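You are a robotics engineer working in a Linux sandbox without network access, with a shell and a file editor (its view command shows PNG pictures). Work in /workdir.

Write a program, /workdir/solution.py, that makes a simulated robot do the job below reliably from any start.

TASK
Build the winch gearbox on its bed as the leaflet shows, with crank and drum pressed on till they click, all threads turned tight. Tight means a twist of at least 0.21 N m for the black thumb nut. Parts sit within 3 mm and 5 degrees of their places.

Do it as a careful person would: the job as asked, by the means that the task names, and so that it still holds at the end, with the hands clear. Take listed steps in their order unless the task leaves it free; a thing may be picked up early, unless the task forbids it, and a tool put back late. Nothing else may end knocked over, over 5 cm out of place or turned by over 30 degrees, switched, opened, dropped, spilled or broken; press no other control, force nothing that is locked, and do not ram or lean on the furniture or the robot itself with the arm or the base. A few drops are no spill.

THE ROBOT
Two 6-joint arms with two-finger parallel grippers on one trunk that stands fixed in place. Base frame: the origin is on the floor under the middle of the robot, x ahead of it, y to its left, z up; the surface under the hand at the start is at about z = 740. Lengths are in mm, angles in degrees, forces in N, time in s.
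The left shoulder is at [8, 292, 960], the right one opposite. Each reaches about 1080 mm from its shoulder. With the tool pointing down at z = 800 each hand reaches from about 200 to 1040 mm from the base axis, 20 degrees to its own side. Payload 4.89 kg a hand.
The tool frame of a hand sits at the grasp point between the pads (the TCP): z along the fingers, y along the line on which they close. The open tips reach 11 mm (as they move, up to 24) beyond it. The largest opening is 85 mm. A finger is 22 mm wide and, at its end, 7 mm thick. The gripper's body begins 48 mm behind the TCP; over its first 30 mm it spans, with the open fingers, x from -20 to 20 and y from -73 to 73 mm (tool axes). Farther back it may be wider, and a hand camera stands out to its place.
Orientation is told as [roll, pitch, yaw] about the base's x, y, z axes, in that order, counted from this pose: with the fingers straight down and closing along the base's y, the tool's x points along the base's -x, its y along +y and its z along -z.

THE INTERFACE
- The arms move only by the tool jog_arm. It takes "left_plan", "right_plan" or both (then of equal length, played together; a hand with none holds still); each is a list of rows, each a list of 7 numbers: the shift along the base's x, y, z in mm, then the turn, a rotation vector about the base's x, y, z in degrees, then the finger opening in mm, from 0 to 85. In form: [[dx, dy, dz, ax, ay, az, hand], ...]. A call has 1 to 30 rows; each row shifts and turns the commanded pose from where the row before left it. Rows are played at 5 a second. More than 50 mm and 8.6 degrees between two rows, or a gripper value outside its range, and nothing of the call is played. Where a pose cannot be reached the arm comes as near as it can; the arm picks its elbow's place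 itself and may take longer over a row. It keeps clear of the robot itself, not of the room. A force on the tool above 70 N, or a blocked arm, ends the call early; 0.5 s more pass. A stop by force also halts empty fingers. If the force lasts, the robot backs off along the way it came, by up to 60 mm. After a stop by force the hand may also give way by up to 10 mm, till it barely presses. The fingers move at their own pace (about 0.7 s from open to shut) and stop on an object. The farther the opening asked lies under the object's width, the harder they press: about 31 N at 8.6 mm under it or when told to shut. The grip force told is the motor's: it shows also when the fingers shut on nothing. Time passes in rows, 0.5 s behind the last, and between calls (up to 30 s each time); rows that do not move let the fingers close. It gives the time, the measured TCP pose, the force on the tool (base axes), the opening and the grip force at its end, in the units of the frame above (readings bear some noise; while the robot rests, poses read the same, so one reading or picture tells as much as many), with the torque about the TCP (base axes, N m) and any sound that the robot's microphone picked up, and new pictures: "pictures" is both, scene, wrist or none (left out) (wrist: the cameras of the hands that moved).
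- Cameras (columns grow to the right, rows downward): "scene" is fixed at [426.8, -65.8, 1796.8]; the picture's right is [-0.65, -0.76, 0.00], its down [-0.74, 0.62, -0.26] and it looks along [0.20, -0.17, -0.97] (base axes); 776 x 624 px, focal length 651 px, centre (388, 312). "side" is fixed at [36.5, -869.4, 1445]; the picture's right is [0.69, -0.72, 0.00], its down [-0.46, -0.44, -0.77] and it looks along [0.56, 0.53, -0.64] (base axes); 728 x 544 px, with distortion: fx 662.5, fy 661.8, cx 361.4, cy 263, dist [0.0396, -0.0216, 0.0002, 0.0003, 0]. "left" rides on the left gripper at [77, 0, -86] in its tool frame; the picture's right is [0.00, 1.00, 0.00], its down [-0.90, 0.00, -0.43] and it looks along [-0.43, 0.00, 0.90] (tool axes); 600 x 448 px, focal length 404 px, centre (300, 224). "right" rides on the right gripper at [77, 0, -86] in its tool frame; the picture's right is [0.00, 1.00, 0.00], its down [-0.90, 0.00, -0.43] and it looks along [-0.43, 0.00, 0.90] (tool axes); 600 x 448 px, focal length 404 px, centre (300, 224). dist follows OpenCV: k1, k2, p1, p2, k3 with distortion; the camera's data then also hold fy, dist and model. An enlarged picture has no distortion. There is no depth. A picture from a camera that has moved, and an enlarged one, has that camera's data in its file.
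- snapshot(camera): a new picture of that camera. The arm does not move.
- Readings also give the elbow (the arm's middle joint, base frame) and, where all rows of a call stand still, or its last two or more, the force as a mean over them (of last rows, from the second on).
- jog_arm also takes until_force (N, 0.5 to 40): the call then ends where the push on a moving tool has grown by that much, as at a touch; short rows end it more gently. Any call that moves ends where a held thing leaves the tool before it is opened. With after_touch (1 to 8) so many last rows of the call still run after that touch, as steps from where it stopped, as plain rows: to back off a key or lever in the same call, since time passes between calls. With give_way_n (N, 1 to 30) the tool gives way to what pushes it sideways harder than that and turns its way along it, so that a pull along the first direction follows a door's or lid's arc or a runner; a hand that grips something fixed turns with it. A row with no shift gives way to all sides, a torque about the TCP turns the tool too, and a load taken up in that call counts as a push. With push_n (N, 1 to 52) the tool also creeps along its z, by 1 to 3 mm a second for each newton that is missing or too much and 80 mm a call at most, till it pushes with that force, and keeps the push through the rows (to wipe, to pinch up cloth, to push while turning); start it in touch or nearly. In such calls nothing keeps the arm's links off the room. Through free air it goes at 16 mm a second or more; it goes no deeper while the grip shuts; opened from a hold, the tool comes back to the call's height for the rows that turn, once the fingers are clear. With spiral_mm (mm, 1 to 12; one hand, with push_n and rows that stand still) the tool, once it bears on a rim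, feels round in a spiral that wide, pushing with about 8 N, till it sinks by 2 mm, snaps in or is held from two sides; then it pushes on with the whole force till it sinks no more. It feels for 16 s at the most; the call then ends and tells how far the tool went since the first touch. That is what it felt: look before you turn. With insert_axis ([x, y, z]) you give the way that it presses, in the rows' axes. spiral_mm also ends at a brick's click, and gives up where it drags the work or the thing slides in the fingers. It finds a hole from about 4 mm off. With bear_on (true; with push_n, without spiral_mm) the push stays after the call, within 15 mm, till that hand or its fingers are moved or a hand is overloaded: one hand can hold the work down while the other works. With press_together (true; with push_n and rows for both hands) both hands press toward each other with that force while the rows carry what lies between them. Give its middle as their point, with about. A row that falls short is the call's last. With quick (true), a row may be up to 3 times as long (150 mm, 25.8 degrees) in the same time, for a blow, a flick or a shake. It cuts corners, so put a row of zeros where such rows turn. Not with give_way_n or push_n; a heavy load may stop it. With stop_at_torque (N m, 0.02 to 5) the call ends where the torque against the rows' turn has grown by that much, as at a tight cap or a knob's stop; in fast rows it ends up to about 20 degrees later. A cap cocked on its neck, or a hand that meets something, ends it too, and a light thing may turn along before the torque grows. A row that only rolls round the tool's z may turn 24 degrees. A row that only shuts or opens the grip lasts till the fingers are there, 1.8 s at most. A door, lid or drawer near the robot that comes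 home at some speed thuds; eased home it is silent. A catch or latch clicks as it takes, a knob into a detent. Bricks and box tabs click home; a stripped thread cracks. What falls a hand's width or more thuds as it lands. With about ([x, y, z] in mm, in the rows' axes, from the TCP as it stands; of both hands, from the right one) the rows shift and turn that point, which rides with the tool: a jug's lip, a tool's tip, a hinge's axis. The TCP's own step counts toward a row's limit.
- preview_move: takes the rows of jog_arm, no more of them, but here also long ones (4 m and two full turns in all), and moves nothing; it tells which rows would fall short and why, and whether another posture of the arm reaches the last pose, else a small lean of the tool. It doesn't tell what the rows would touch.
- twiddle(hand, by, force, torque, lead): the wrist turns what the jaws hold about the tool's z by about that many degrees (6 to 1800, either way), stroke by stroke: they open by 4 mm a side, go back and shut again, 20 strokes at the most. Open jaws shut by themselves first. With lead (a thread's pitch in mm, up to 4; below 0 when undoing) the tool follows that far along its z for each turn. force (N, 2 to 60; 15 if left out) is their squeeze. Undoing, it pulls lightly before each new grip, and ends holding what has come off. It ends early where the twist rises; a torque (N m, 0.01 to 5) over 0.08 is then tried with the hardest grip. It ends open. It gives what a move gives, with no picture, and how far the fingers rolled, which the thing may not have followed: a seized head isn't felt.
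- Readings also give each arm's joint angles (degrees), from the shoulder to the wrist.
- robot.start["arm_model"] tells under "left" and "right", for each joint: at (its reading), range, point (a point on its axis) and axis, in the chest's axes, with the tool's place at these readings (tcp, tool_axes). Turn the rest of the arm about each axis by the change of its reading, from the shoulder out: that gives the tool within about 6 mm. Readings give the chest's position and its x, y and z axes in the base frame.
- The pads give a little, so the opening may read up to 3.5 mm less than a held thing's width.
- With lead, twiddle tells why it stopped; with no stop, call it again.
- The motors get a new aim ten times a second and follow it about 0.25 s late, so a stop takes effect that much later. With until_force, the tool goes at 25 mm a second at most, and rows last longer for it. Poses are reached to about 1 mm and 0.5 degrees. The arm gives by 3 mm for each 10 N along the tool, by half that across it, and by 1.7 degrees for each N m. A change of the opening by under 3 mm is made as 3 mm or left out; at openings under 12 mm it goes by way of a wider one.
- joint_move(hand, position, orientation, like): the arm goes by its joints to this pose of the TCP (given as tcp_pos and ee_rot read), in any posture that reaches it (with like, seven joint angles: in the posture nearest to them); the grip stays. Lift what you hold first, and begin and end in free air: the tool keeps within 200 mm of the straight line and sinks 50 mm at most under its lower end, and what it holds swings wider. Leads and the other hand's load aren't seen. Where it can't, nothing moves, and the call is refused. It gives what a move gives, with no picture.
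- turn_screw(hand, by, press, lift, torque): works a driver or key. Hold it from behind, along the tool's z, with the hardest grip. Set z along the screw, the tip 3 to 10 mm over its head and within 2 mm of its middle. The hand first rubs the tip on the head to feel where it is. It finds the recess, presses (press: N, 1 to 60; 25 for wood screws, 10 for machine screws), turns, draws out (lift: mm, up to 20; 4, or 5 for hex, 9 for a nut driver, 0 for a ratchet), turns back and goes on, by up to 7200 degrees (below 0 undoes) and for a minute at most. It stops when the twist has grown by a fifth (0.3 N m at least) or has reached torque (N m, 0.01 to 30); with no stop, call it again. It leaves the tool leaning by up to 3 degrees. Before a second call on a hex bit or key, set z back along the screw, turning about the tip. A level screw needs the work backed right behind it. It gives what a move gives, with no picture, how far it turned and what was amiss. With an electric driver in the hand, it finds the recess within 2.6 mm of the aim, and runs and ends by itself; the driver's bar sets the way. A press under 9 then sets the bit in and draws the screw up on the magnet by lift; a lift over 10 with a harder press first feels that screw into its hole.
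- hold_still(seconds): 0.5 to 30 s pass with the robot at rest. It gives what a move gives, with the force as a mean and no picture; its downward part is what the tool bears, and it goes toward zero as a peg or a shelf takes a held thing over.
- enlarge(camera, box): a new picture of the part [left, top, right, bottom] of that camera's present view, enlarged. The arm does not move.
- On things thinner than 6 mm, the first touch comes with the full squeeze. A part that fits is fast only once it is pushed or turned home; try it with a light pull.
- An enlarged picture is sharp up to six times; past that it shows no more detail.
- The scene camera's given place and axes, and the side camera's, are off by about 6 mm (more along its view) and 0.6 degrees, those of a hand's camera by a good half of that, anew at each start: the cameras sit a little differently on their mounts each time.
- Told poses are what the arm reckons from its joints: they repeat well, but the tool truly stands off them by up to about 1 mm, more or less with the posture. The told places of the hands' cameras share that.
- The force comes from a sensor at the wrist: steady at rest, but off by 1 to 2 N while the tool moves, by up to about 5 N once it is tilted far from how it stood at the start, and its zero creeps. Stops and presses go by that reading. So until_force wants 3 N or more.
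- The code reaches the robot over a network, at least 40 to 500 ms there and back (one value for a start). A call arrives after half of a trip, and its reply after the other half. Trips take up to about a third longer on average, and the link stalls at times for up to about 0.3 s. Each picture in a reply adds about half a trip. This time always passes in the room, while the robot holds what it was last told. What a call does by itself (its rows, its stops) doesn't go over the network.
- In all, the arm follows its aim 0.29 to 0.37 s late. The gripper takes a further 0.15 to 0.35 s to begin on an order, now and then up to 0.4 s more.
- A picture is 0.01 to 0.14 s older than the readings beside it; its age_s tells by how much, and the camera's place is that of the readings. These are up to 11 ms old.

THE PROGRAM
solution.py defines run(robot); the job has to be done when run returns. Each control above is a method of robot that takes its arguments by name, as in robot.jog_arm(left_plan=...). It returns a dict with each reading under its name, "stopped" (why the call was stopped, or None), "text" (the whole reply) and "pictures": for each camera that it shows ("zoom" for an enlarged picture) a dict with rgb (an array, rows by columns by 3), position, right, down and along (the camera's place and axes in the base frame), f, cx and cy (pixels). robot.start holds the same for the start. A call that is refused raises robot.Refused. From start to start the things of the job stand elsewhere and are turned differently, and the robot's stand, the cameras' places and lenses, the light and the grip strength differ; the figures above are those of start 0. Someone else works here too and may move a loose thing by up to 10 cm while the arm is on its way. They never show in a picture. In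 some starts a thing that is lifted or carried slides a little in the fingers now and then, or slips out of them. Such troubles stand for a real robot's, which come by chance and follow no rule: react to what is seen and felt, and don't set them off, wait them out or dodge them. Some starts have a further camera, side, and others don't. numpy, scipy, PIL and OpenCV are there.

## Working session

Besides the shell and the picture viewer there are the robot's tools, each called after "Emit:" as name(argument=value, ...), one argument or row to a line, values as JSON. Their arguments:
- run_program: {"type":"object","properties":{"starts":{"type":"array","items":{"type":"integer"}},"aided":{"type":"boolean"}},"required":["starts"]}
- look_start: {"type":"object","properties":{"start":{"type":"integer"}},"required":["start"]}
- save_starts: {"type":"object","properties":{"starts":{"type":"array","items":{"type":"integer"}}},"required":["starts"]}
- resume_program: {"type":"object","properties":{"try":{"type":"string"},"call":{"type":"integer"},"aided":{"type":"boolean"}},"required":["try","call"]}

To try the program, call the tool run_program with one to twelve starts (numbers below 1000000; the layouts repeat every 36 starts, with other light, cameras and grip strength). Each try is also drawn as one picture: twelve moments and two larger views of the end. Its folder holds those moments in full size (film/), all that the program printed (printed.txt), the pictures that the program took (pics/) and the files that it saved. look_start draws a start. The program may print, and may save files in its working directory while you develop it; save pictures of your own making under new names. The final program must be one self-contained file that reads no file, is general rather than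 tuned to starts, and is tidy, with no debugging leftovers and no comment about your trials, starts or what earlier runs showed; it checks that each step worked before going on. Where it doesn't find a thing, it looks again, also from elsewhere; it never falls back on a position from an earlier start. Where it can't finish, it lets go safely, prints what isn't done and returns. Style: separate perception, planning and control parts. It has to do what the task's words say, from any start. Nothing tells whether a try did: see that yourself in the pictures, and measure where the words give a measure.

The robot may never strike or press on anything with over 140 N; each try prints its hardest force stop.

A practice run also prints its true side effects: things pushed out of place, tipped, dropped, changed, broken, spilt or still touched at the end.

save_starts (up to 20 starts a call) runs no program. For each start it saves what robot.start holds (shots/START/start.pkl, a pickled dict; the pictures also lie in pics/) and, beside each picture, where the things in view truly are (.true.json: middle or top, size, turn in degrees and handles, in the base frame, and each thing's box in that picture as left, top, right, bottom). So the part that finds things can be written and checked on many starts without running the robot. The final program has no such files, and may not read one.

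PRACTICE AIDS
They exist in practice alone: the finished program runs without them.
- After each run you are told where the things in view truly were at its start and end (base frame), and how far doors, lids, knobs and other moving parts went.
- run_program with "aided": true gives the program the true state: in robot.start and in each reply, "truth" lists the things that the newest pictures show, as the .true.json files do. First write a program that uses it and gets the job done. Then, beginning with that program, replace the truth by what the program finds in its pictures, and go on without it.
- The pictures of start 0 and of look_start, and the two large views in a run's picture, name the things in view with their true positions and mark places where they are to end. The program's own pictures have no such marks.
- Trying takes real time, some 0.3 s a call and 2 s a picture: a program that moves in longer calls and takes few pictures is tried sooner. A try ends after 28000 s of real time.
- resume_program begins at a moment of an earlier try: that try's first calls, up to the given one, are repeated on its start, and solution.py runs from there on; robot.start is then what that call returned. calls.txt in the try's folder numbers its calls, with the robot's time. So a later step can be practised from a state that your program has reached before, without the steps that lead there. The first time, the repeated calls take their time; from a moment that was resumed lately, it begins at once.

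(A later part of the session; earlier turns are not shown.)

Emit:
run_program(
  starts=[2000,2001,2002,2003,2004,2005,2006,2007,2008,2009,2010,2011],
  aided=false,
)

```text
start 2000: the program ran to its end; ended at 1115 s after 288 calls; force stops 0; side effects: none; picture: runs/031_start2000/film.png
truly, at the start (base frame, mm): steel axle middle [724.0, -56.0, 775.0], turned -101.0 degrees; steel axle middle [718.0, -86.0, 775.0], turned -101.0 degrees; steel axle middle [712.0, -115.0, 775.0], turned -101.0 degrees; steel axle middle [706.0, -145.0, 775.0], turned -101.0 degrees; short spacer middle [1040.0, -510.0, 745.0], turned 91.0 degrees; long spacer middle [823.0, -448.0, 750.0], turned -21.0 degrees; crank pinion middle [621.0, -107.0, 767.0], turned 125.0 degrees; double gear middle [692.0, -291.0, 749.0], turned -179.0 degrees; double gear middle [844.0, 85.0, 749.0], turned 96.0 degrees; drum gear middle [959.0, -48.0, 757.0], turned 9.0 degrees; bearing bridge middle [957.0, -245.0, 756.0], turned -92.0 degrees; black thumb nut middle [698.0, -384.0, 747.0], turned 71.0 degrees; black thumb nut middle [772.0, -468.0, 747.0], turned -147.0 degrees; hand crank middle [622.0, -411.0, 760.0], turned -20.0 degrees; string drum middle [1117.0, -547.0, 754.0], turned -30.0 degrees; axle block middle [715.0, -101.0, 751.0], turned -101.0 degrees
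truly, at the end (base frame, mm): steel axle middle [832.0, -307.0, 782.0], turned -101.0 degrees; steel axle middle [832.0, -269.0, 782.0], turned -101.0 degrees; steel axle middle [832.0, -231.0, 782.0], turned -104.0 degrees; steel axle middle [832.0, -192.0, 782.0], turned -104.0 degrees; short spacer middle [832.0, -269.0, 775.0], turned 30.0 degrees; long spacer middle [833.0, -307.0, 780.0], turned -28.0 degrees; crank pinion middle [832.0, -192.0, 797.0], turned -176.0 degrees; double gear middle [832.0, -231.0, 779.0], turned 148.0 degrees; double gear middle [832.0, -269.0, 789.0], turned 118.0 degrees; drum gear middle [833.0, -306.0, 807.0], turned 8.0 degrees; bearing bridge middle [832.0, -249.0, 805.0], turned -90.0 degrees; black thumb nut middle [832.0, -142.0, 816.0], turned 48.0 degrees; black thumb nut middle [832.0, -358.0, 816.0], turned -172.0 degrees; hand crank middle [832.0, -202.0, 831.0], turned -91.0 degrees; string drum middle [833.0, -306.0, 825.0], turned -31.0 degrees
done: axle 1
done: axle 2
done: axle 3
done: axle 4
done: short spacer
done: long spacer
done: crank pinion
done: first double gear
done: second double gear
done: drum gear
done: bridge
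done: thumb nut 1
done: thumb nut 2
done: drum
done: crank

start 2001: the program ran to its end; ended at 975 s after 286 calls; force stops 0; side effects: none; picture: runs/031_start2001/film.png
truly, at the start (base frame, mm): steel axle middle [857.0, 57.0, 775.0], turned -82.0 degrees; steel axle middle [861.0, 28.0, 775.0], turned -82.0 degrees; steel axle middle [866.0, -2.0, 775.0], turned -82.0 degrees; steel axle middle [870.0, -32.0, 775.0], turned -82.0 degrees; short spacer middle [972.0, -503.0, 745.0], turned 17.0 degrees; long spacer middle [907.0, -325.0, 750.0], turned 166.0 degrees; crank pinion middle [650.0, 77.0, 767.0], turned -151.0 degrees; double gear middle [661.0, -59.0, 749.0], turned 68.0 degrees; double gear middle [749.0, -227.0, 749.0], turned 103.0 degrees; drum gear middle [989.0, 67.0, 757.0], turned -2.0 degrees; bearing bridge middle [970.0, -328.0, 756.0], turned -99.0 degrees; black thumb nut middle [723.0, -413.0, 747.0], turned -49.0 degrees; black thumb nut middle [704.0, -296.0, 747.0], turned 105.0 degrees; hand crank middle [834.0, -437.0, 760.0], turned -91.0 degrees; string drum middle [917.0, -542.0, 754.0], turned 179.0 degrees; bridge rest middle [970.0, -328.0, 746.0], turned -99.0 degrees
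truly, at the end (base frame, mm): steel axle middle [832.0, -307.0, 782.0], turned -76.0 degrees; steel axle middle [832.0, -269.0, 782.0], turned -78.0 degrees; steel axle middle [832.0, -231.0, 782.0], turned -75.0 degrees; steel axle middle [832.0, -193.0, 782.0], turned -75.0 degrees; short spacer middle [832.0, -269.0, 775.0], turned 17.0 degrees; long spacer middle [832.0, -307.0, 780.0], turned 135.0 degrees; crank pinion middle [832.0, -193.0, 797.0], turned -151.0 degrees; double gear middle [832.0, -231.0, 779.0], turned 68.0 degrees; double gear middle [832.0, -269.0, 789.0], turned 102.0 degrees; drum gear middle [832.0, -307.0, 807.0], turned 12.0 degrees; bearing bridge middle [832.0, -250.0, 805.0], turned -90.0 degrees; black thumb nut middle [832.0, -358.0, 816.0], turned -66.0 degrees; black thumb nut middle [832.0, -142.0, 816.0], turned 84.0 degrees; hand crank middle [832.0, -203.0, 831.0], turned -90.0 degrees; string drum middle [832.0, -307.0, 825.0], turned 179.0 degrees
done: axle 1
done: axle 2
done: axle 3
done: axle 4
done: short spacer
done: long spacer
done: crank pinion
done: first double gear
done: second double gear
done: drum gear
done: bridge
done: thumb nut 1
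done: thumb nut 2
done: drum
done: crank

start 2002: the program ran to its end; ended at 980 s after 282 calls; force stops 0; side effects: none; picture: runs/031_start2002/film.png
truly, at the start (base frame, mm): steel axle middle [675.0, 56.0, 775.0], turned -65.0 degrees; steel axle middle [688.0, 29.0, 775.0], turned -65.0 degrees; steel axle middle [701.0, 1.0, 775.0], turned -65.0 degrees; steel axle middle [713.0, -26.0, 775.0], turned -65.0 degrees; short spacer middle [698.0, -545.0, 745.0], turned 93.0 degrees; long spacer middle [805.0, -344.0, 750.0], turned 79.0 degrees; crank pinion middle [869.0, 143.0, 767.0], turned -10.0 degrees; double gear middle [571.0, -48.0, 749.0], turned -178.0 degrees; double gear middle [890.0, 25.0, 749.0], turned -133.0 degrees; drum gear middle [521.0, -238.0, 757.0], turned -16.0 degrees; bearing bridge middle [745.0, -223.0, 756.0], turned -81.0 degrees; black thumb nut middle [582.0, -443.0, 747.0], turned -171.0 degrees; black thumb nut middle [439.0, -387.0, 747.0], turned 167.0 degrees; hand crank middle [696.0, -624.0, 760.0], turned 82.0 degrees; string drum middle [541.0, -374.0, 754.0], turned -50.0 degrees; bridge rest middle [745.0, -223.0, 746.0], turned -81.0 degrees
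truly, at the end (base frame, mm): steel axle middle [632.0, -307.0, 782.0], turned -60.0 degrees; steel axle middle [632.0, -269.0, 782.0], turned -76.0 degrees; steel axle middle [632.0, -231.0, 782.0], turned -60.0 degrees; steel axle middle [632.0, -193.0, 782.0], turned -57.0 degrees; short spacer middle [632.0, -268.0, 775.0], turned 93.0 degrees; long spacer middle [632.0, -307.0, 780.0], turned 49.0 degrees; crank pinion middle [633.0, -193.0, 797.0], turned -11.0 degrees; double gear middle [633.0, -231.0, 779.0], turned 179.0 degrees; double gear middle [633.0, -269.0, 789.0], turned -99.0 degrees; drum gear middle [632.0, -307.0, 807.0], turned -16.0 degrees; bearing bridge middle [632.0, -250.0, 805.0], turned -90.0 degrees; black thumb nut middle [632.0, -358.0, 816.0], turned 176.0 degrees; black thumb nut middle [632.0, -142.0, 816.0], turned 141.0 degrees; hand crank middle [633.0, -203.0, 831.0], turned -90.0 degrees; string drum middle [633.0, -307.0, 825.0], turned -66.0 degrees; wheel guard middle [717.0, 420.0, 844.0], turned -90.0 degrees
done: axle 1
done: axle 2
done: axle 3
done: axle 4
done: short spacer
done: long spacer
done: crank pinion
done: first double gear
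done: second double gear
done: drum gear
done: bridge
done: thumb nut 1
done: thumb nut 2
done: drum
done: crank

start 2003: the program ran to its end; ended at 951 s after 274 calls; force stops 0; side effects: none; picture: runs/031_start2003/film.png
truly, at the start (base frame, mm): steel axle middle [609.0, -83.0, 775.0], turned -74.0 degrees; steel axle middle [617.0, -112.0, 775.0], turned -74.0 degrees; steel axle middle [625.0, -141.0, 775.0], turned -74.0 degrees; steel axle middle [633.0, -170.0, 775.0], turned -74.0 degrees; short spacer middle [700.0, -428.0, 745.0], turned 73.0 degrees; long spacer middle [905.0, -443.0, 750.0], turned 81.0 degrees; crank pinion middle [872.0, 41.0, 767.0], turned 3.0 degrees; double gear middle [507.0, -97.0, 749.0], turned 69.0 degrees; double gear middle [865.0, -38.0, 749.0], turned 146.0 degrees; drum gear middle [719.0, 93.0, 757.0], turned 67.0 degrees; bearing bridge middle [820.0, -364.0, 756.0], turned -93.0 degrees; black thumb nut middle [890.0, -587.0, 747.0], turned 145.0 degrees; black thumb nut middle [566.0, -235.0, 747.0], turned -2.0 degrees; hand crank middle [581.0, -436.0, 760.0], turned 132.0 degrees; string drum middle [604.0, -310.0, 754.0], turned -131.0 degrees; bridge rest middle [820.0, -364.0, 746.0], turned -93.0 degrees
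truly, at the end (base frame, mm): steel axle middle [732.0, -307.0, 782.0], turned -78.0 degrees; steel axle middle [732.0, -269.0, 782.0], turned -66.0 degrees; steel axle middle [732.0, -231.0, 782.0], turned -77.0 degrees; steel axle middle [732.0, -193.0, 782.0], turned -77.0 degrees; short spacer middle [732.0, -268.0, 775.0], turned 66.0 degrees; long spacer middle [732.0, -307.0, 780.0], turned 80.0 degrees; crank pinion middle [732.0, -193.0, 797.0], turned -61.0 degrees; double gear middle [732.0, -230.0, 779.0], turned 93.0 degrees; double gear middle [732.0, -268.0, 789.0], turned 144.0 degrees; drum gear middle [732.0, -307.0, 807.0], turned 66.0 degrees; bearing bridge middle [732.0, -249.0, 805.0], turned -90.0 degrees; black thumb nut middle [732.0, -358.0, 816.0], turned 118.0 degrees; black thumb nut middle [732.0, -142.0, 816.0], turned -30.0 degrees; hand crank middle [732.0, -203.0, 831.0], turned -89.0 degrees; string drum middle [732.0, -307.0, 825.0], turned -132.0 degrees
done: axle 1
done: axle 2
done: axle 3
done: axle 4
done: short spacer
done: long spacer
done: crank pinion
done: first double gear
done: second double gear
done: drum gear
done: bridge
done: thumb nut 1
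done: thumb nut 2
done: drum
done: crank

start 2004: the program ran to its end; ended at 973 s after 279 calls; force stops 0; side effects: none; picture: runs/031_start2004/film.png
truly, at the start (base frame, mm): steel axle middle [484.0, 39.0, 775.0], turned -68.0 degrees; steel axle middle [495.0, 11.0, 775.0], turned -68.0 degrees; steel axle middle [506.0, -17.0, 775.0], turned -68.0 degrees; steel axle middle [518.0, -44.0, 775.0], turned -68.0 degrees; short spacer middle [607.0, -190.0, 745.0], turned -177.0 degrees; long spacer middle [375.0, -543.0, 750.0], turned 160.0 degrees; crank pinion middle [414.0, -27.0, 767.0], turned 96.0 degrees; double gear middle [280.0, -94.0, 749.0], turned -114.0 degrees; double gear middle [404.0, -134.0, 749.0], turned 38.0 degrees; drum gear middle [759.0, 77.0, 757.0], turned -111.0 degrees; bearing bridge middle [657.0, -211.0, 756.0], turned -90.0 degrees; black thumb nut middle [432.0, -347.0, 747.0], turned -27.0 degrees; black thumb nut middle [421.0, -263.0, 747.0], turned -37.0 degrees; hand crank middle [445.0, -495.0, 760.0], turned -80.0 degrees; string drum middle [595.0, -491.0, 754.0], turned 77.0 degrees; red thumb nut middle [617.0, 310.0, 855.0], turned -90.0 degrees
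truly, at the end (base frame, mm): steel axle middle [532.0, -307.0, 782.0], turned -52.0 degrees; steel axle middle [532.0, -269.0, 782.0], turned -78.0 degrees; steel axle middle [532.0, -231.0, 782.0], turned -78.0 degrees; steel axle middle [532.0, -193.0, 782.0], turned -76.0 degrees; short spacer middle [532.0, -269.0, 775.0], turned -151.0 degrees; long spacer middle [533.0, -307.0, 780.0], turned 165.0 degrees; crank pinion middle [533.0, -193.0, 797.0], turned 137.0 degrees; double gear middle [532.0, -231.0, 779.0], turned -135.0 degrees; double gear middle [532.0, -269.0, 789.0], turned 61.0 degrees; drum gear middle [533.0, -307.0, 807.0], turned -108.0 degrees; bearing bridge middle [533.0, -250.0, 805.0], turned -90.0 degrees; black thumb nut middle [532.0, -142.0, 816.0], turned -42.0 degrees; black thumb nut middle [532.0, -358.0, 816.0], turned -61.0 degrees; hand crank middle [532.0, -203.0, 831.0], turned -91.0 degrees; string drum middle [533.0, -307.0, 825.0], turned 77.0 degrees; wheel guard middle [617.0, 420.0, 844.0], turned -90.0 degrees
done: axle 1
done: axle 2
done: axle 3
done: axle 4
done: short spacer
done: long spacer
done: crank pinion
done: first double gear
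done: second double gear
done: drum gear
done: bridge
done: thumb nut 1
done: thumb nut 2
done: drum
done: crank

start 2005: the program ran to its end; ended at 1265 s after 407 calls; force stops 0; side effects: none; picture: runs/031_start2005/film.png
truly, at the start (base frame, mm): steel axle middle [659.0, -123.0, 775.0], turned -82.0 degrees; steel axle middle [662.0, -153.0, 775.0], turned -82.0 degrees; steel axle middle [666.0, -182.0, 775.0], turned -82.0 degrees; steel axle middle [670.0, -212.0, 775.0], turned -82.0 degrees; short spacer middle [855.0, -544.0, 745.0], turned 53.0 degrees; long spacer middle [842.0, -715.0, 750.0], turned -57.0 degrees; crank pinion middle [997.0, 14.0, 767.0], turned 170.0 degrees; double gear middle [610.0, -47.0, 749.0], turned -72.0 degrees; double gear middle [807.0, -134.0, 749.0], turned 152.0 degrees; drum gear middle [861.0, -23.0, 757.0], turned -23.0 degrees; bearing bridge middle [906.0, -271.0, 756.0], turned -88.0 degrees; black thumb nut middle [877.0, -606.0, 747.0], turned 139.0 degrees; black thumb nut middle [712.0, -621.0, 747.0], turned -112.0 degrees; hand crank middle [640.0, -367.0, 760.0], turned -75.0 degrees; string drum middle [797.0, -558.0, 754.0], turned 82.0 degrees; red thumb nut middle [867.0, 210.0, 855.0], turned -90.0 degrees
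truly, at the end (base frame, mm): steel axle middle [782.0, -407.0, 782.0], turned -77.0 degrees; steel axle middle [782.0, -369.0, 782.0], turned -90.0 degrees; steel axle middle [782.0, -331.0, 782.0], turned -90.0 degrees; steel axle middle [782.0, -293.0, 782.0], turned -90.0 degrees; short spacer middle [782.0, -369.0, 775.0], turned 54.0 degrees; long spacer middle [782.0, -407.0, 780.0], turned -58.0 degrees; crank pinion middle [782.0, -293.0, 797.0], turned 169.0 degrees; double gear middle [782.0, -331.0, 779.0], turned -72.0 degrees; double gear middle [782.0, -369.0, 789.0], turned 153.0 degrees; drum gear middle [783.0, -407.0, 807.0], turned -28.0 degrees; bearing bridge middle [782.0, -350.0, 805.0], turned -90.0 degrees; black thumb nut middle [782.0, -458.0, 816.0], turned 119.0 degrees; black thumb nut middle [782.0, -242.0, 816.0], turned 27.0 degrees; hand crank middle [782.0, -303.0, 831.0], turned -91.0 degrees; string drum middle [783.0, -407.0, 825.0], turned 83.0 degrees
done: axle 1
done: axle 2
done: axle 3
done: axle 4
done: short spacer
done: long spacer
done: crank pinion
done: first double gear
done: second double gear
done: drum gear
done: bridge
thumb nut 1: stopped in row 12 (right hand): the held thing left the tool; the commanded pose is now the measured one
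done: thumb nut 1
done: thumb nut 2
done: drum
done: crank

start 2006: the program ran to its end; ended at 1082 s after 301 calls; force stops 0; side effects: none; picture: runs/031_start2006/film.png
truly, at the start (base frame, mm): steel axle middle [722.0, 73.0, 775.0], turned -58.0 degrees; steel axle middle [738.0, 47.0, 775.0], turned -58.0 degrees; steel axle middle [754.0, 22.0, 775.0], turned -58.0 degrees; steel axle middle [770.0, -4.0, 775.0], turned -58.0 degrees; short spacer middle [759.0, -462.0, 745.0], turned 13.0 degrees; long spacer middle [637.0, -161.0, 750.0], turned 70.0 degrees; crank pinion middle [636.0, 78.0, 767.0], turned -116.0 degrees; double gear middle [533.0, -114.0, 749.0], turned 127.0 degrees; double gear middle [890.0, -39.0, 749.0], turned -2.0 degrees; drum gear middle [922.0, 118.0, 757.0], turned 21.0 degrees; bearing bridge middle [827.0, -282.0, 756.0], turned -89.0 degrees; black thumb nut middle [842.0, -464.0, 747.0], turned 104.0 degrees; black thumb nut middle [699.0, -448.0, 747.0], turned 5.0 degrees; hand crank middle [1025.0, -444.0, 760.0], turned 87.0 degrees; string drum middle [553.0, -326.0, 754.0], turned 74.0 degrees; red thumb nut middle [817.0, 310.0, 855.0], turned -90.0 degrees
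truly, at the end (base frame, mm): steel axle middle [732.0, -307.0, 782.0], turned -56.0 degrees; steel axle middle [732.0, -268.0, 782.0], turned -57.0 degrees; steel axle middle [732.0, -192.0, 782.0], turned -60.0 degrees; steel axle middle [732.0, -231.0, 782.0], turned -60.0 degrees; short spacer middle [732.0, -269.0, 775.0], turned 0.0 degrees; long spacer middle [732.0, -307.0, 780.0], turned 68.0 degrees; crank pinion middle [733.0, -192.0, 797.0], turned -120.0 degrees; double gear middle [732.0, -231.0, 779.0], turned 124.0 degrees; double gear middle [732.0, -268.0, 789.0], turned -16.0 degrees; drum gear middle [733.0, -307.0, 807.0], turned 20.0 degrees; bearing bridge middle [733.0, -249.0, 805.0], turned -90.0 degrees; black thumb nut middle [732.0, -358.0, 816.0], turned 81.0 degrees; black thumb nut middle [732.0, -142.0, 816.0], turned -18.0 degrees; hand crank middle [733.0, -202.0, 831.0], turned -90.0 degrees; string drum middle [733.0, -307.0, 825.0], turned 76.0 degrees
done: axle 1
done: axle 2
done: axle 3
done: axle 4
done: short spacer
done: long spacer
done: crank pinion
done: first double gear
done: second double gear
done: drum gear
done: bridge
done: thumb nut 1
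done: thumb nut 2
done: drum
crank: the fingers did not close on it
done: crank

start 2007: the program ran to its end; ended at 1107 s after 354 calls; force stops 0; side effects: none; picture: runs/031_start2007/film.png
truly, at the start (base frame, mm): steel axle middle [646.0, 35.0, 775.0], turned -123.0 degrees; steel axle middle [629.0, 10.0, 775.0], turned -123.0 degrees; steel axle middle [613.0, -16.0, 775.0], turned -123.0 degrees; steel axle middle [596.0, -41.0, 775.0], turned -123.0 degrees; short spacer middle [627.0, -283.0, 745.0], turned 52.0 degrees; long spacer middle [679.0, -574.0, 750.0], turned -20.0 degrees; crank pinion middle [631.0, -225.0, 767.0], turned 86.0 degrees; double gear middle [844.0, 102.0, 749.0], turned 23.0 degrees; double gear middle [761.0, -6.0, 749.0], turned -157.0 degrees; drum gear middle [883.0, 1.0, 757.0], turned 0.0 degrees; bearing bridge middle [839.0, -237.0, 756.0], turned -91.0 degrees; black thumb nut middle [895.0, -382.0, 747.0], turned 71.0 degrees; black thumb nut middle [893.0, -518.0, 747.0], turned -97.0 degrees; hand crank middle [564.0, -276.0, 760.0], turned 166.0 degrees; string drum middle [776.0, -476.0, 754.0], turned 23.0 degrees; axle block middle [621.0, -3.0, 751.0], turned -123.0 degrees
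truly, at the end (base frame, mm): steel axle middle [732.0, -307.0, 782.0], turned -124.0 degrees; steel axle middle [732.0, -269.0, 782.0], turned -124.0 degrees; steel axle middle [732.0, -231.0, 782.0], turned -122.0 degrees; steel axle middle [732.0, -193.0, 782.0], turned -124.0 degrees; short spacer middle [732.0, -269.0, 775.0], turned 64.0 degrees; long spacer middle [732.0, -307.0, 780.0], turned -20.0 degrees; crank pinion middle [733.0, -193.0, 797.0], turned 87.0 degrees; double gear middle [732.0, -269.0, 789.0], turned 54.0 degrees; double gear middle [732.0, -231.0, 779.0], turned -159.0 degrees; drum gear middle [733.0, -307.0, 807.0], turned 0.0 degrees; bearing bridge middle [733.0, -249.0, 805.0], turned -90.0 degrees; black thumb nut middle [732.0, -142.0, 816.0], turned 51.0 degrees; black thumb nut middle [732.0, -358.0, 816.0], turned -103.0 degrees; hand crank middle [733.0, -203.0, 831.0], turned -89.0 degrees; string drum middle [733.0, -307.0, 825.0], turned 22.0 degrees
done: axle 1
done: axle 2
done: axle 3
done: axle 4
done: short spacer
done: long spacer
done: crank pinion
done: first double gear
done: second double gear
done: drum gear
done: bridge
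done: thumb nut 1
thumb nut 2: stopped in row 18 (right hand): the held thing left the tool; the commanded pose is now the measured one
thumb nut 2: it is not on its seat
done: thumb nut 2
done: drum
done: crank

start 2008: the program ran to its end; ended at 1082 s after 308 calls; force stops 0; side effects: none; picture: runs/031_start2008/film.png
truly, at the start (base frame, mm): steel axle middle [591.0, 10.0, 775.0], turned -94.0 degrees; steel axle middle [589.0, -20.0, 775.0], turned -94.0 degrees; steel axle middle [586.0, -50.0, 775.0], turned -94.0 degrees; steel axle middle [584.0, -80.0, 775.0], turned -94.0 degrees; short spacer middle [651.0, -437.0, 745.0], turned 96.0 degrees; long spacer middle [780.0, -521.0, 750.0], turned 79.0 degrees; crank pinion middle [761.0, -91.0, 767.0], turned -118.0 degrees; double gear middle [688.0, 20.0, 749.0], turned -55.0 degrees; double gear middle [517.0, -192.0, 749.0], turned 33.0 degrees; drum gear middle [878.0, -24.0, 757.0], turned 71.0 degrees; bearing bridge middle [760.0, -255.0, 756.0], turned -91.0 degrees; black thumb nut middle [723.0, -579.0, 747.0], turned -174.0 degrees; black thumb nut middle [702.0, -461.0, 747.0], turned -167.0 degrees; hand crank middle [487.0, -444.0, 760.0], turned 108.0 degrees; string drum middle [562.0, -470.0, 754.0], turned 102.0 degrees; red thumb nut middle [717.0, 310.0, 855.0], turned -90.0 degrees
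truly, at the end (base frame, mm): steel axle middle [632.0, -307.0, 782.0], turned -103.0 degrees; steel axle middle [632.0, -269.0, 782.0], turned -91.0 degrees; steel axle middle [632.0, -231.0, 782.0], turned -89.0 degrees; steel axle middle [632.0, -193.0, 782.0], turned -89.0 degrees; short spacer middle [632.0, -269.0, 775.0], turned 33.0 degrees; long spacer middle [632.0, -307.0, 780.0], turned 65.0 degrees; crank pinion middle [632.0, -193.0, 797.0], turned -118.0 degrees; double gear middle [633.0, -269.0, 789.0], turned -56.0 degrees; double gear middle [632.0, -231.0, 779.0], turned 31.0 degrees; drum gear middle [633.0, -307.0, 807.0], turned 72.0 degrees; bearing bridge middle [633.0, -250.0, 805.0], turned -90.0 degrees; black thumb nut middle [632.0, -358.0, 816.0], turned 160.0 degrees; black thumb nut middle [632.0, -142.0, 816.0], turned 171.0 degrees; hand crank middle [633.0, -203.0, 831.0], turned -89.0 degrees; string drum middle [633.0, -307.0, 825.0], turned 103.0 degrees; wheel guard middle [717.0, 420.0, 844.0], turned -90.0 degrees
left camera: the bushes are not seen well enough
left camera: the bushes are not seen well enough
done: axle 1
done: axle 2
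done: axle 3
done: axle 4
short spacer: the fingers did not close on it
done: short spacer
done: long spacer
done: crank pinion
done: first double gear
done: second double gear
done: drum gear
done: bridge
done: thumb nut 1
done: thumb nut 2
done: drum
done: crank

start 2009: the program ran to its end; ended at 1004 s after 298 calls; force stops 0; side effects: none; picture: runs/031_start2009/film.png
truly, at the start (base frame, mm): steel axle middle [710.0, 12.0, 775.0], turned -78.0 degrees; steel axle middle [717.0, -18.0, 775.0], turned -78.0 degrees; steel axle middle [723.0, -47.0, 775.0], turned -78.0 degrees; steel axle middle [729.0, -76.0, 775.0], turned -78.0 degrees; short spacer middle [647.0, -222.0, 745.0], turned 18.0 degrees; long spacer middle [607.0, -484.0, 750.0], turned 139.0 degrees; crank pinion middle [577.0, -107.0, 767.0], turned 126.0 degrees; double gear middle [495.0, -108.0, 749.0], turned 122.0 degrees; double gear middle [835.0, -34.0, 749.0], turned -130.0 degrees; drum gear middle [695.0, 96.0, 757.0], turned -127.0 degrees; bearing bridge middle [863.0, -280.0, 756.0], turned -110.0 degrees; black thumb nut middle [584.0, -392.0, 747.0], turned 167.0 degrees; black thumb nut middle [693.0, -421.0, 747.0], turned 82.0 degrees; hand crank middle [890.0, -594.0, 760.0], turned 91.0 degrees; string drum middle [831.0, -482.0, 754.0], turned -95.0 degrees; bridge rest middle [863.0, -280.0, 746.0], turned -110.0 degrees
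truly, at the end (base frame, mm): steel axle middle [732.0, -307.0, 782.0], turned -76.0 degrees; steel axle middle [732.0, -269.0, 782.0], turned -76.0 degrees; steel axle middle [732.0, -231.0, 782.0], turned -77.0 degrees; steel axle middle [732.0, -193.0, 782.0], turned -76.0 degrees; short spacer middle [732.0, -269.0, 775.0], turned 19.0 degrees; long spacer middle [732.0, -307.0, 780.0], turned 138.0 degrees; crank pinion middle [732.0, -193.0, 797.0], turned 145.0 degrees; double gear middle [732.0, -231.0, 779.0], turned 120.0 degrees; double gear middle [732.0, -269.0, 789.0], turned -126.0 degrees; drum gear middle [732.0, -307.0, 807.0], turned -127.0 degrees; bearing bridge middle [732.0, -250.0, 805.0], turned -90.0 degrees; black thumb nut middle [732.0, -142.0, 816.0], turned 143.0 degrees; black thumb nut middle [732.0, -358.0, 816.0], turned 58.0 degrees; hand crank middle [732.0, -203.0, 831.0], turned -88.0 degrees; string drum middle [732.0, -307.0, 825.0], turned -95.0 degrees
done: axle 1
done: axle 2
done: axle 3
done: axle 4
done: short spacer
done: long spacer
crank pinion: the fingers did not close on it
done: crank pinion
done: first double gear
done: second double gear
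done: drum gear
done: bridge
done: thumb nut 1
done: thumb nut 2
done: drum
done: crank

start 2010: the program ran to its end; ended at 1012 s after 283 calls; force stops 0; side effects: none; picture: runs/031_start2010/film.png
truly, at the start (base frame, mm): steel axle middle [808.0, 21.0, 775.0], turned -92.0 degrees; steel axle middle [807.0, -9.0, 775.0], turned -92.0 degrees; steel axle middle [806.0, -39.0, 775.0], turned -92.0 degrees; steel axle middle [805.0, -69.0, 775.0], turned -92.0 degrees; short spacer middle [818.0, -436.0, 745.0], turned 103.0 degrees; long spacer middle [940.0, -403.0, 750.0], turned 89.0 degrees; crank pinion middle [727.0, -3.0, 767.0], turned -165.0 degrees; double gear middle [722.0, 87.0, 749.0], turned 174.0 degrees; double gear middle [917.0, 26.0, 749.0], turned -170.0 degrees; drum gear middle [826.0, 100.0, 757.0], turned 134.0 degrees; bearing bridge middle [946.0, -215.0, 756.0], turned -83.0 degrees; black thumb nut middle [710.0, -240.0, 747.0], turned 175.0 degrees; black thumb nut middle [717.0, -425.0, 747.0], turned -148.0 degrees; hand crank middle [767.0, -182.0, 760.0], turned 92.0 degrees; string drum middle [839.0, -529.0, 754.0], turned -65.0 degrees; red thumb nut middle [917.0, 310.0, 855.0], turned -90.0 degrees
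truly, at the end (base frame, mm): steel axle middle [832.0, -307.0, 782.0], turned -88.0 degrees; steel axle middle [832.0, -269.0, 782.0], turned -84.0 degrees; steel axle middle [832.0, -231.0, 782.0], turned -80.0 degrees; steel axle middle [832.0, -193.0, 782.0], turned -92.0 degrees; short spacer middle [832.0, -269.0, 775.0], turned 100.0 degrees; long spacer middle [832.0, -307.0, 780.0], turned 89.0 degrees; crank pinion middle [832.0, -193.0, 797.0], turned 164.0 degrees; double gear middle [832.0, -231.0, 779.0], turned -164.0 degrees; double gear middle [832.0, -269.0, 789.0], turned -143.0 degrees; drum gear middle [833.0, -308.0, 807.0], turned 103.0 degrees; bearing bridge middle [832.0, -250.0, 805.0], turned -90.0 degrees; black thumb nut middle [832.0, -358.0, 816.0], turned 158.0 degrees; black thumb nut middle [832.0, -142.0, 816.0], turned -165.0 degrees; hand crank middle [832.0, -203.0, 831.0], turned -90.0 degrees; string drum middle [833.0, -308.0, 825.0], turned -65.0 degrees
done: axle 1
done: axle 2
done: axle 3
done: axle 4
done: short spacer
done: long spacer
done: crank pinion
done: first double gear
done: second double gear
done: drum gear
done: bridge
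done: thumb nut 1
done: thumb nut 2
done: drum
done: crank

start 2011: the program ran to its end; ended at 986 s after 289 calls; force stops 0; side effects: none; picture: runs/031_start2011/film.png
truly, at the start (base frame, mm): steel axle middle [743.0, 15.0, 775.0], turned -89.0 degrees; steel axle middle [743.0, -15.0, 775.0], turned -89.0 degrees; steel axle middle [744.0, -45.0, 775.0], turned -89.0 degrees; steel axle middle [745.0, -75.0, 775.0], turned -89.0 degrees; short spacer middle [593.0, -504.0, 745.0], turned -126.0 degrees; long spacer middle [755.0, -450.0, 750.0], turned -116.0 degrees; crank pinion middle [635.0, 19.0, 767.0], turned 168.0 degrees; double gear middle [837.0, -82.0, 749.0], turned 134.0 degrees; double gear middle [593.0, -182.0, 749.0], turned 94.0 degrees; drum gear middle [978.0, -24.0, 757.0], turned -176.0 degrees; bearing bridge middle [891.0, -299.0, 756.0], turned -89.0 degrees; black thumb nut middle [971.0, -123.0, 747.0], turned -160.0 degrees; black thumb nut middle [654.0, -261.0, 747.0], turned -160.0 degrees; hand crank middle [655.0, -324.0, 760.0], turned 96.0 degrees; string drum middle [810.0, -508.0, 754.0], turned -147.0 degrees; bridge rest middle [891.0, -299.0, 746.0], turned -89.0 degrees
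truly, at the end (base frame, mm): steel axle middle [782.0, -307.0, 782.0], turned -89.0 degrees; steel axle middle [782.0, -269.0, 782.0], turned -95.0 degrees; steel axle middle [782.0, -231.0, 782.0], turned -94.0 degrees; steel axle middle [782.0, -193.0, 782.0], turned -88.0 degrees; short spacer middle [782.0, -269.0, 775.0], turned -135.0 degrees; long spacer middle [782.0, -307.0, 780.0], turned -115.0 degrees; crank pinion middle [782.0, -192.0, 797.0], turned 152.0 degrees; double gear middle [782.0, -269.0, 789.0], turned 118.0 degrees; double gear middle [782.0, -231.0, 779.0], turned 112.0 degrees; drum gear middle [782.0, -307.0, 807.0], turned -175.0 degrees; bearing bridge middle [782.0, -250.0, 805.0], turned -90.0 degrees; black thumb nut middle [782.0, -358.0, 816.0], turned 171.0 degrees; black thumb nut middle [782.0, -142.0, 816.0], turned 170.0 degrees; hand crank middle [782.0, -202.0, 831.0], turned -90.0 degrees; string drum middle [782.0, -307.0, 825.0], turned -147.0 degrees
left camera: the bushes are not seen well enough
done: axle 1
done: axle 2
done: axle 3
done: axle 4
done: short spacer
done: long spacer
done: crank pinion
done: first double gear
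done: second double gear
done: drum gear
done: bridge
done: thumb nut 1
done: thumb nut 2
done: drum
done: crank
```

View /workdir/runs/031_start2005/film.png

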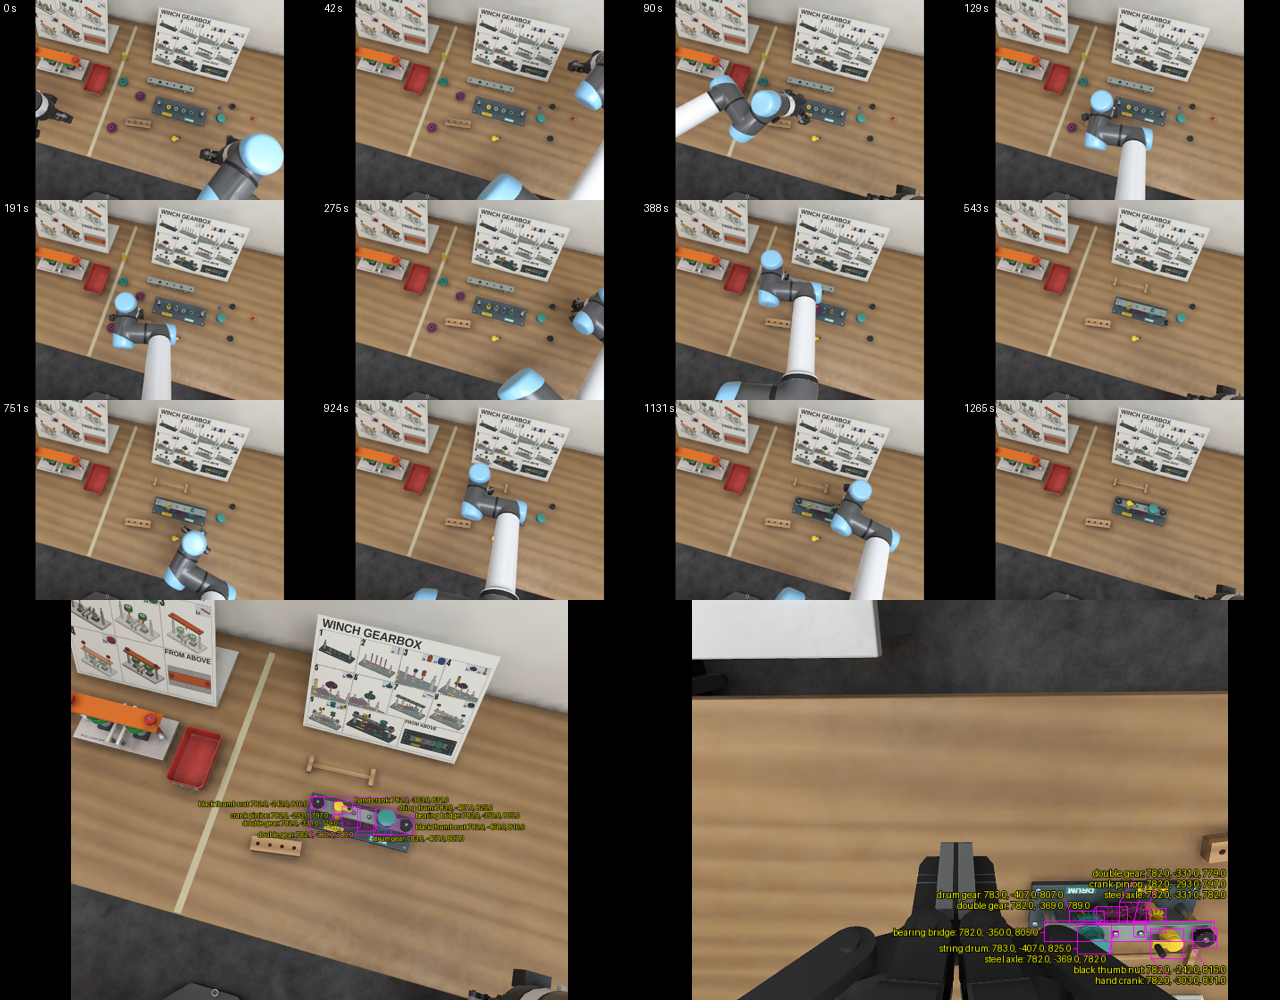

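View /workdir/runs/031_start2007/film.png

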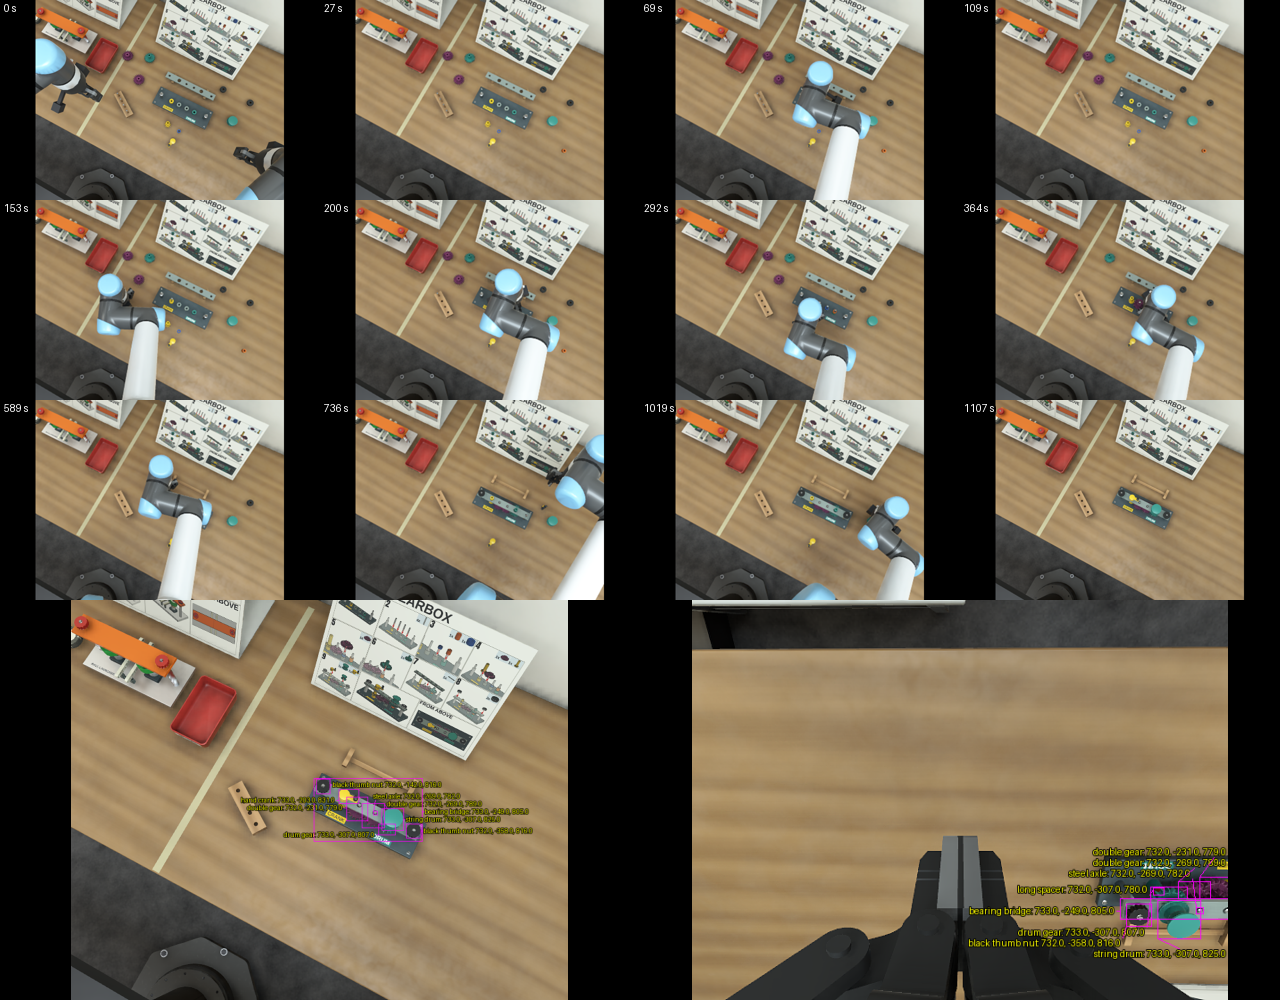

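```bash
cd /workdir; ls runs/031_start2005 runs/031_start2005/film; grep -n "twiddle" runs/031_start2005/calls.txt | cut -c1-260; grep -n "twiddle" runs/031_start2007/calls.txt | cut -c1-260; ls runs/031_start2005/pics | wc -l
```

```text
runs/031_start2005:
calls.txt
film
film.png
pics
printed.txt
solution.py

runs/031_start2005/film:
00_0s.png
01_42s.png
02_90s.png
03_129s.png
04_191s.png
05_275s.png
06_388s.png
07_543s.png
08_751s.png
09_924s.png
10_1131s.png
11_1265s.png
341:341 859.4 s twiddle
342:342 923.7 s twiddle
343:343 960.0 s twiddle
363:363 1067.1 s twiddle
364:364 1131.2 s twiddle
365:365 1166.6 s twiddle
211:211 526.4 s twiddle
212:212 589.5 s twiddle
213:213 626.4 s twiddle
305:305 902.9 s twiddle
306:306 967.9 s twiddle
307:307 1002.3 s twiddle
242
```

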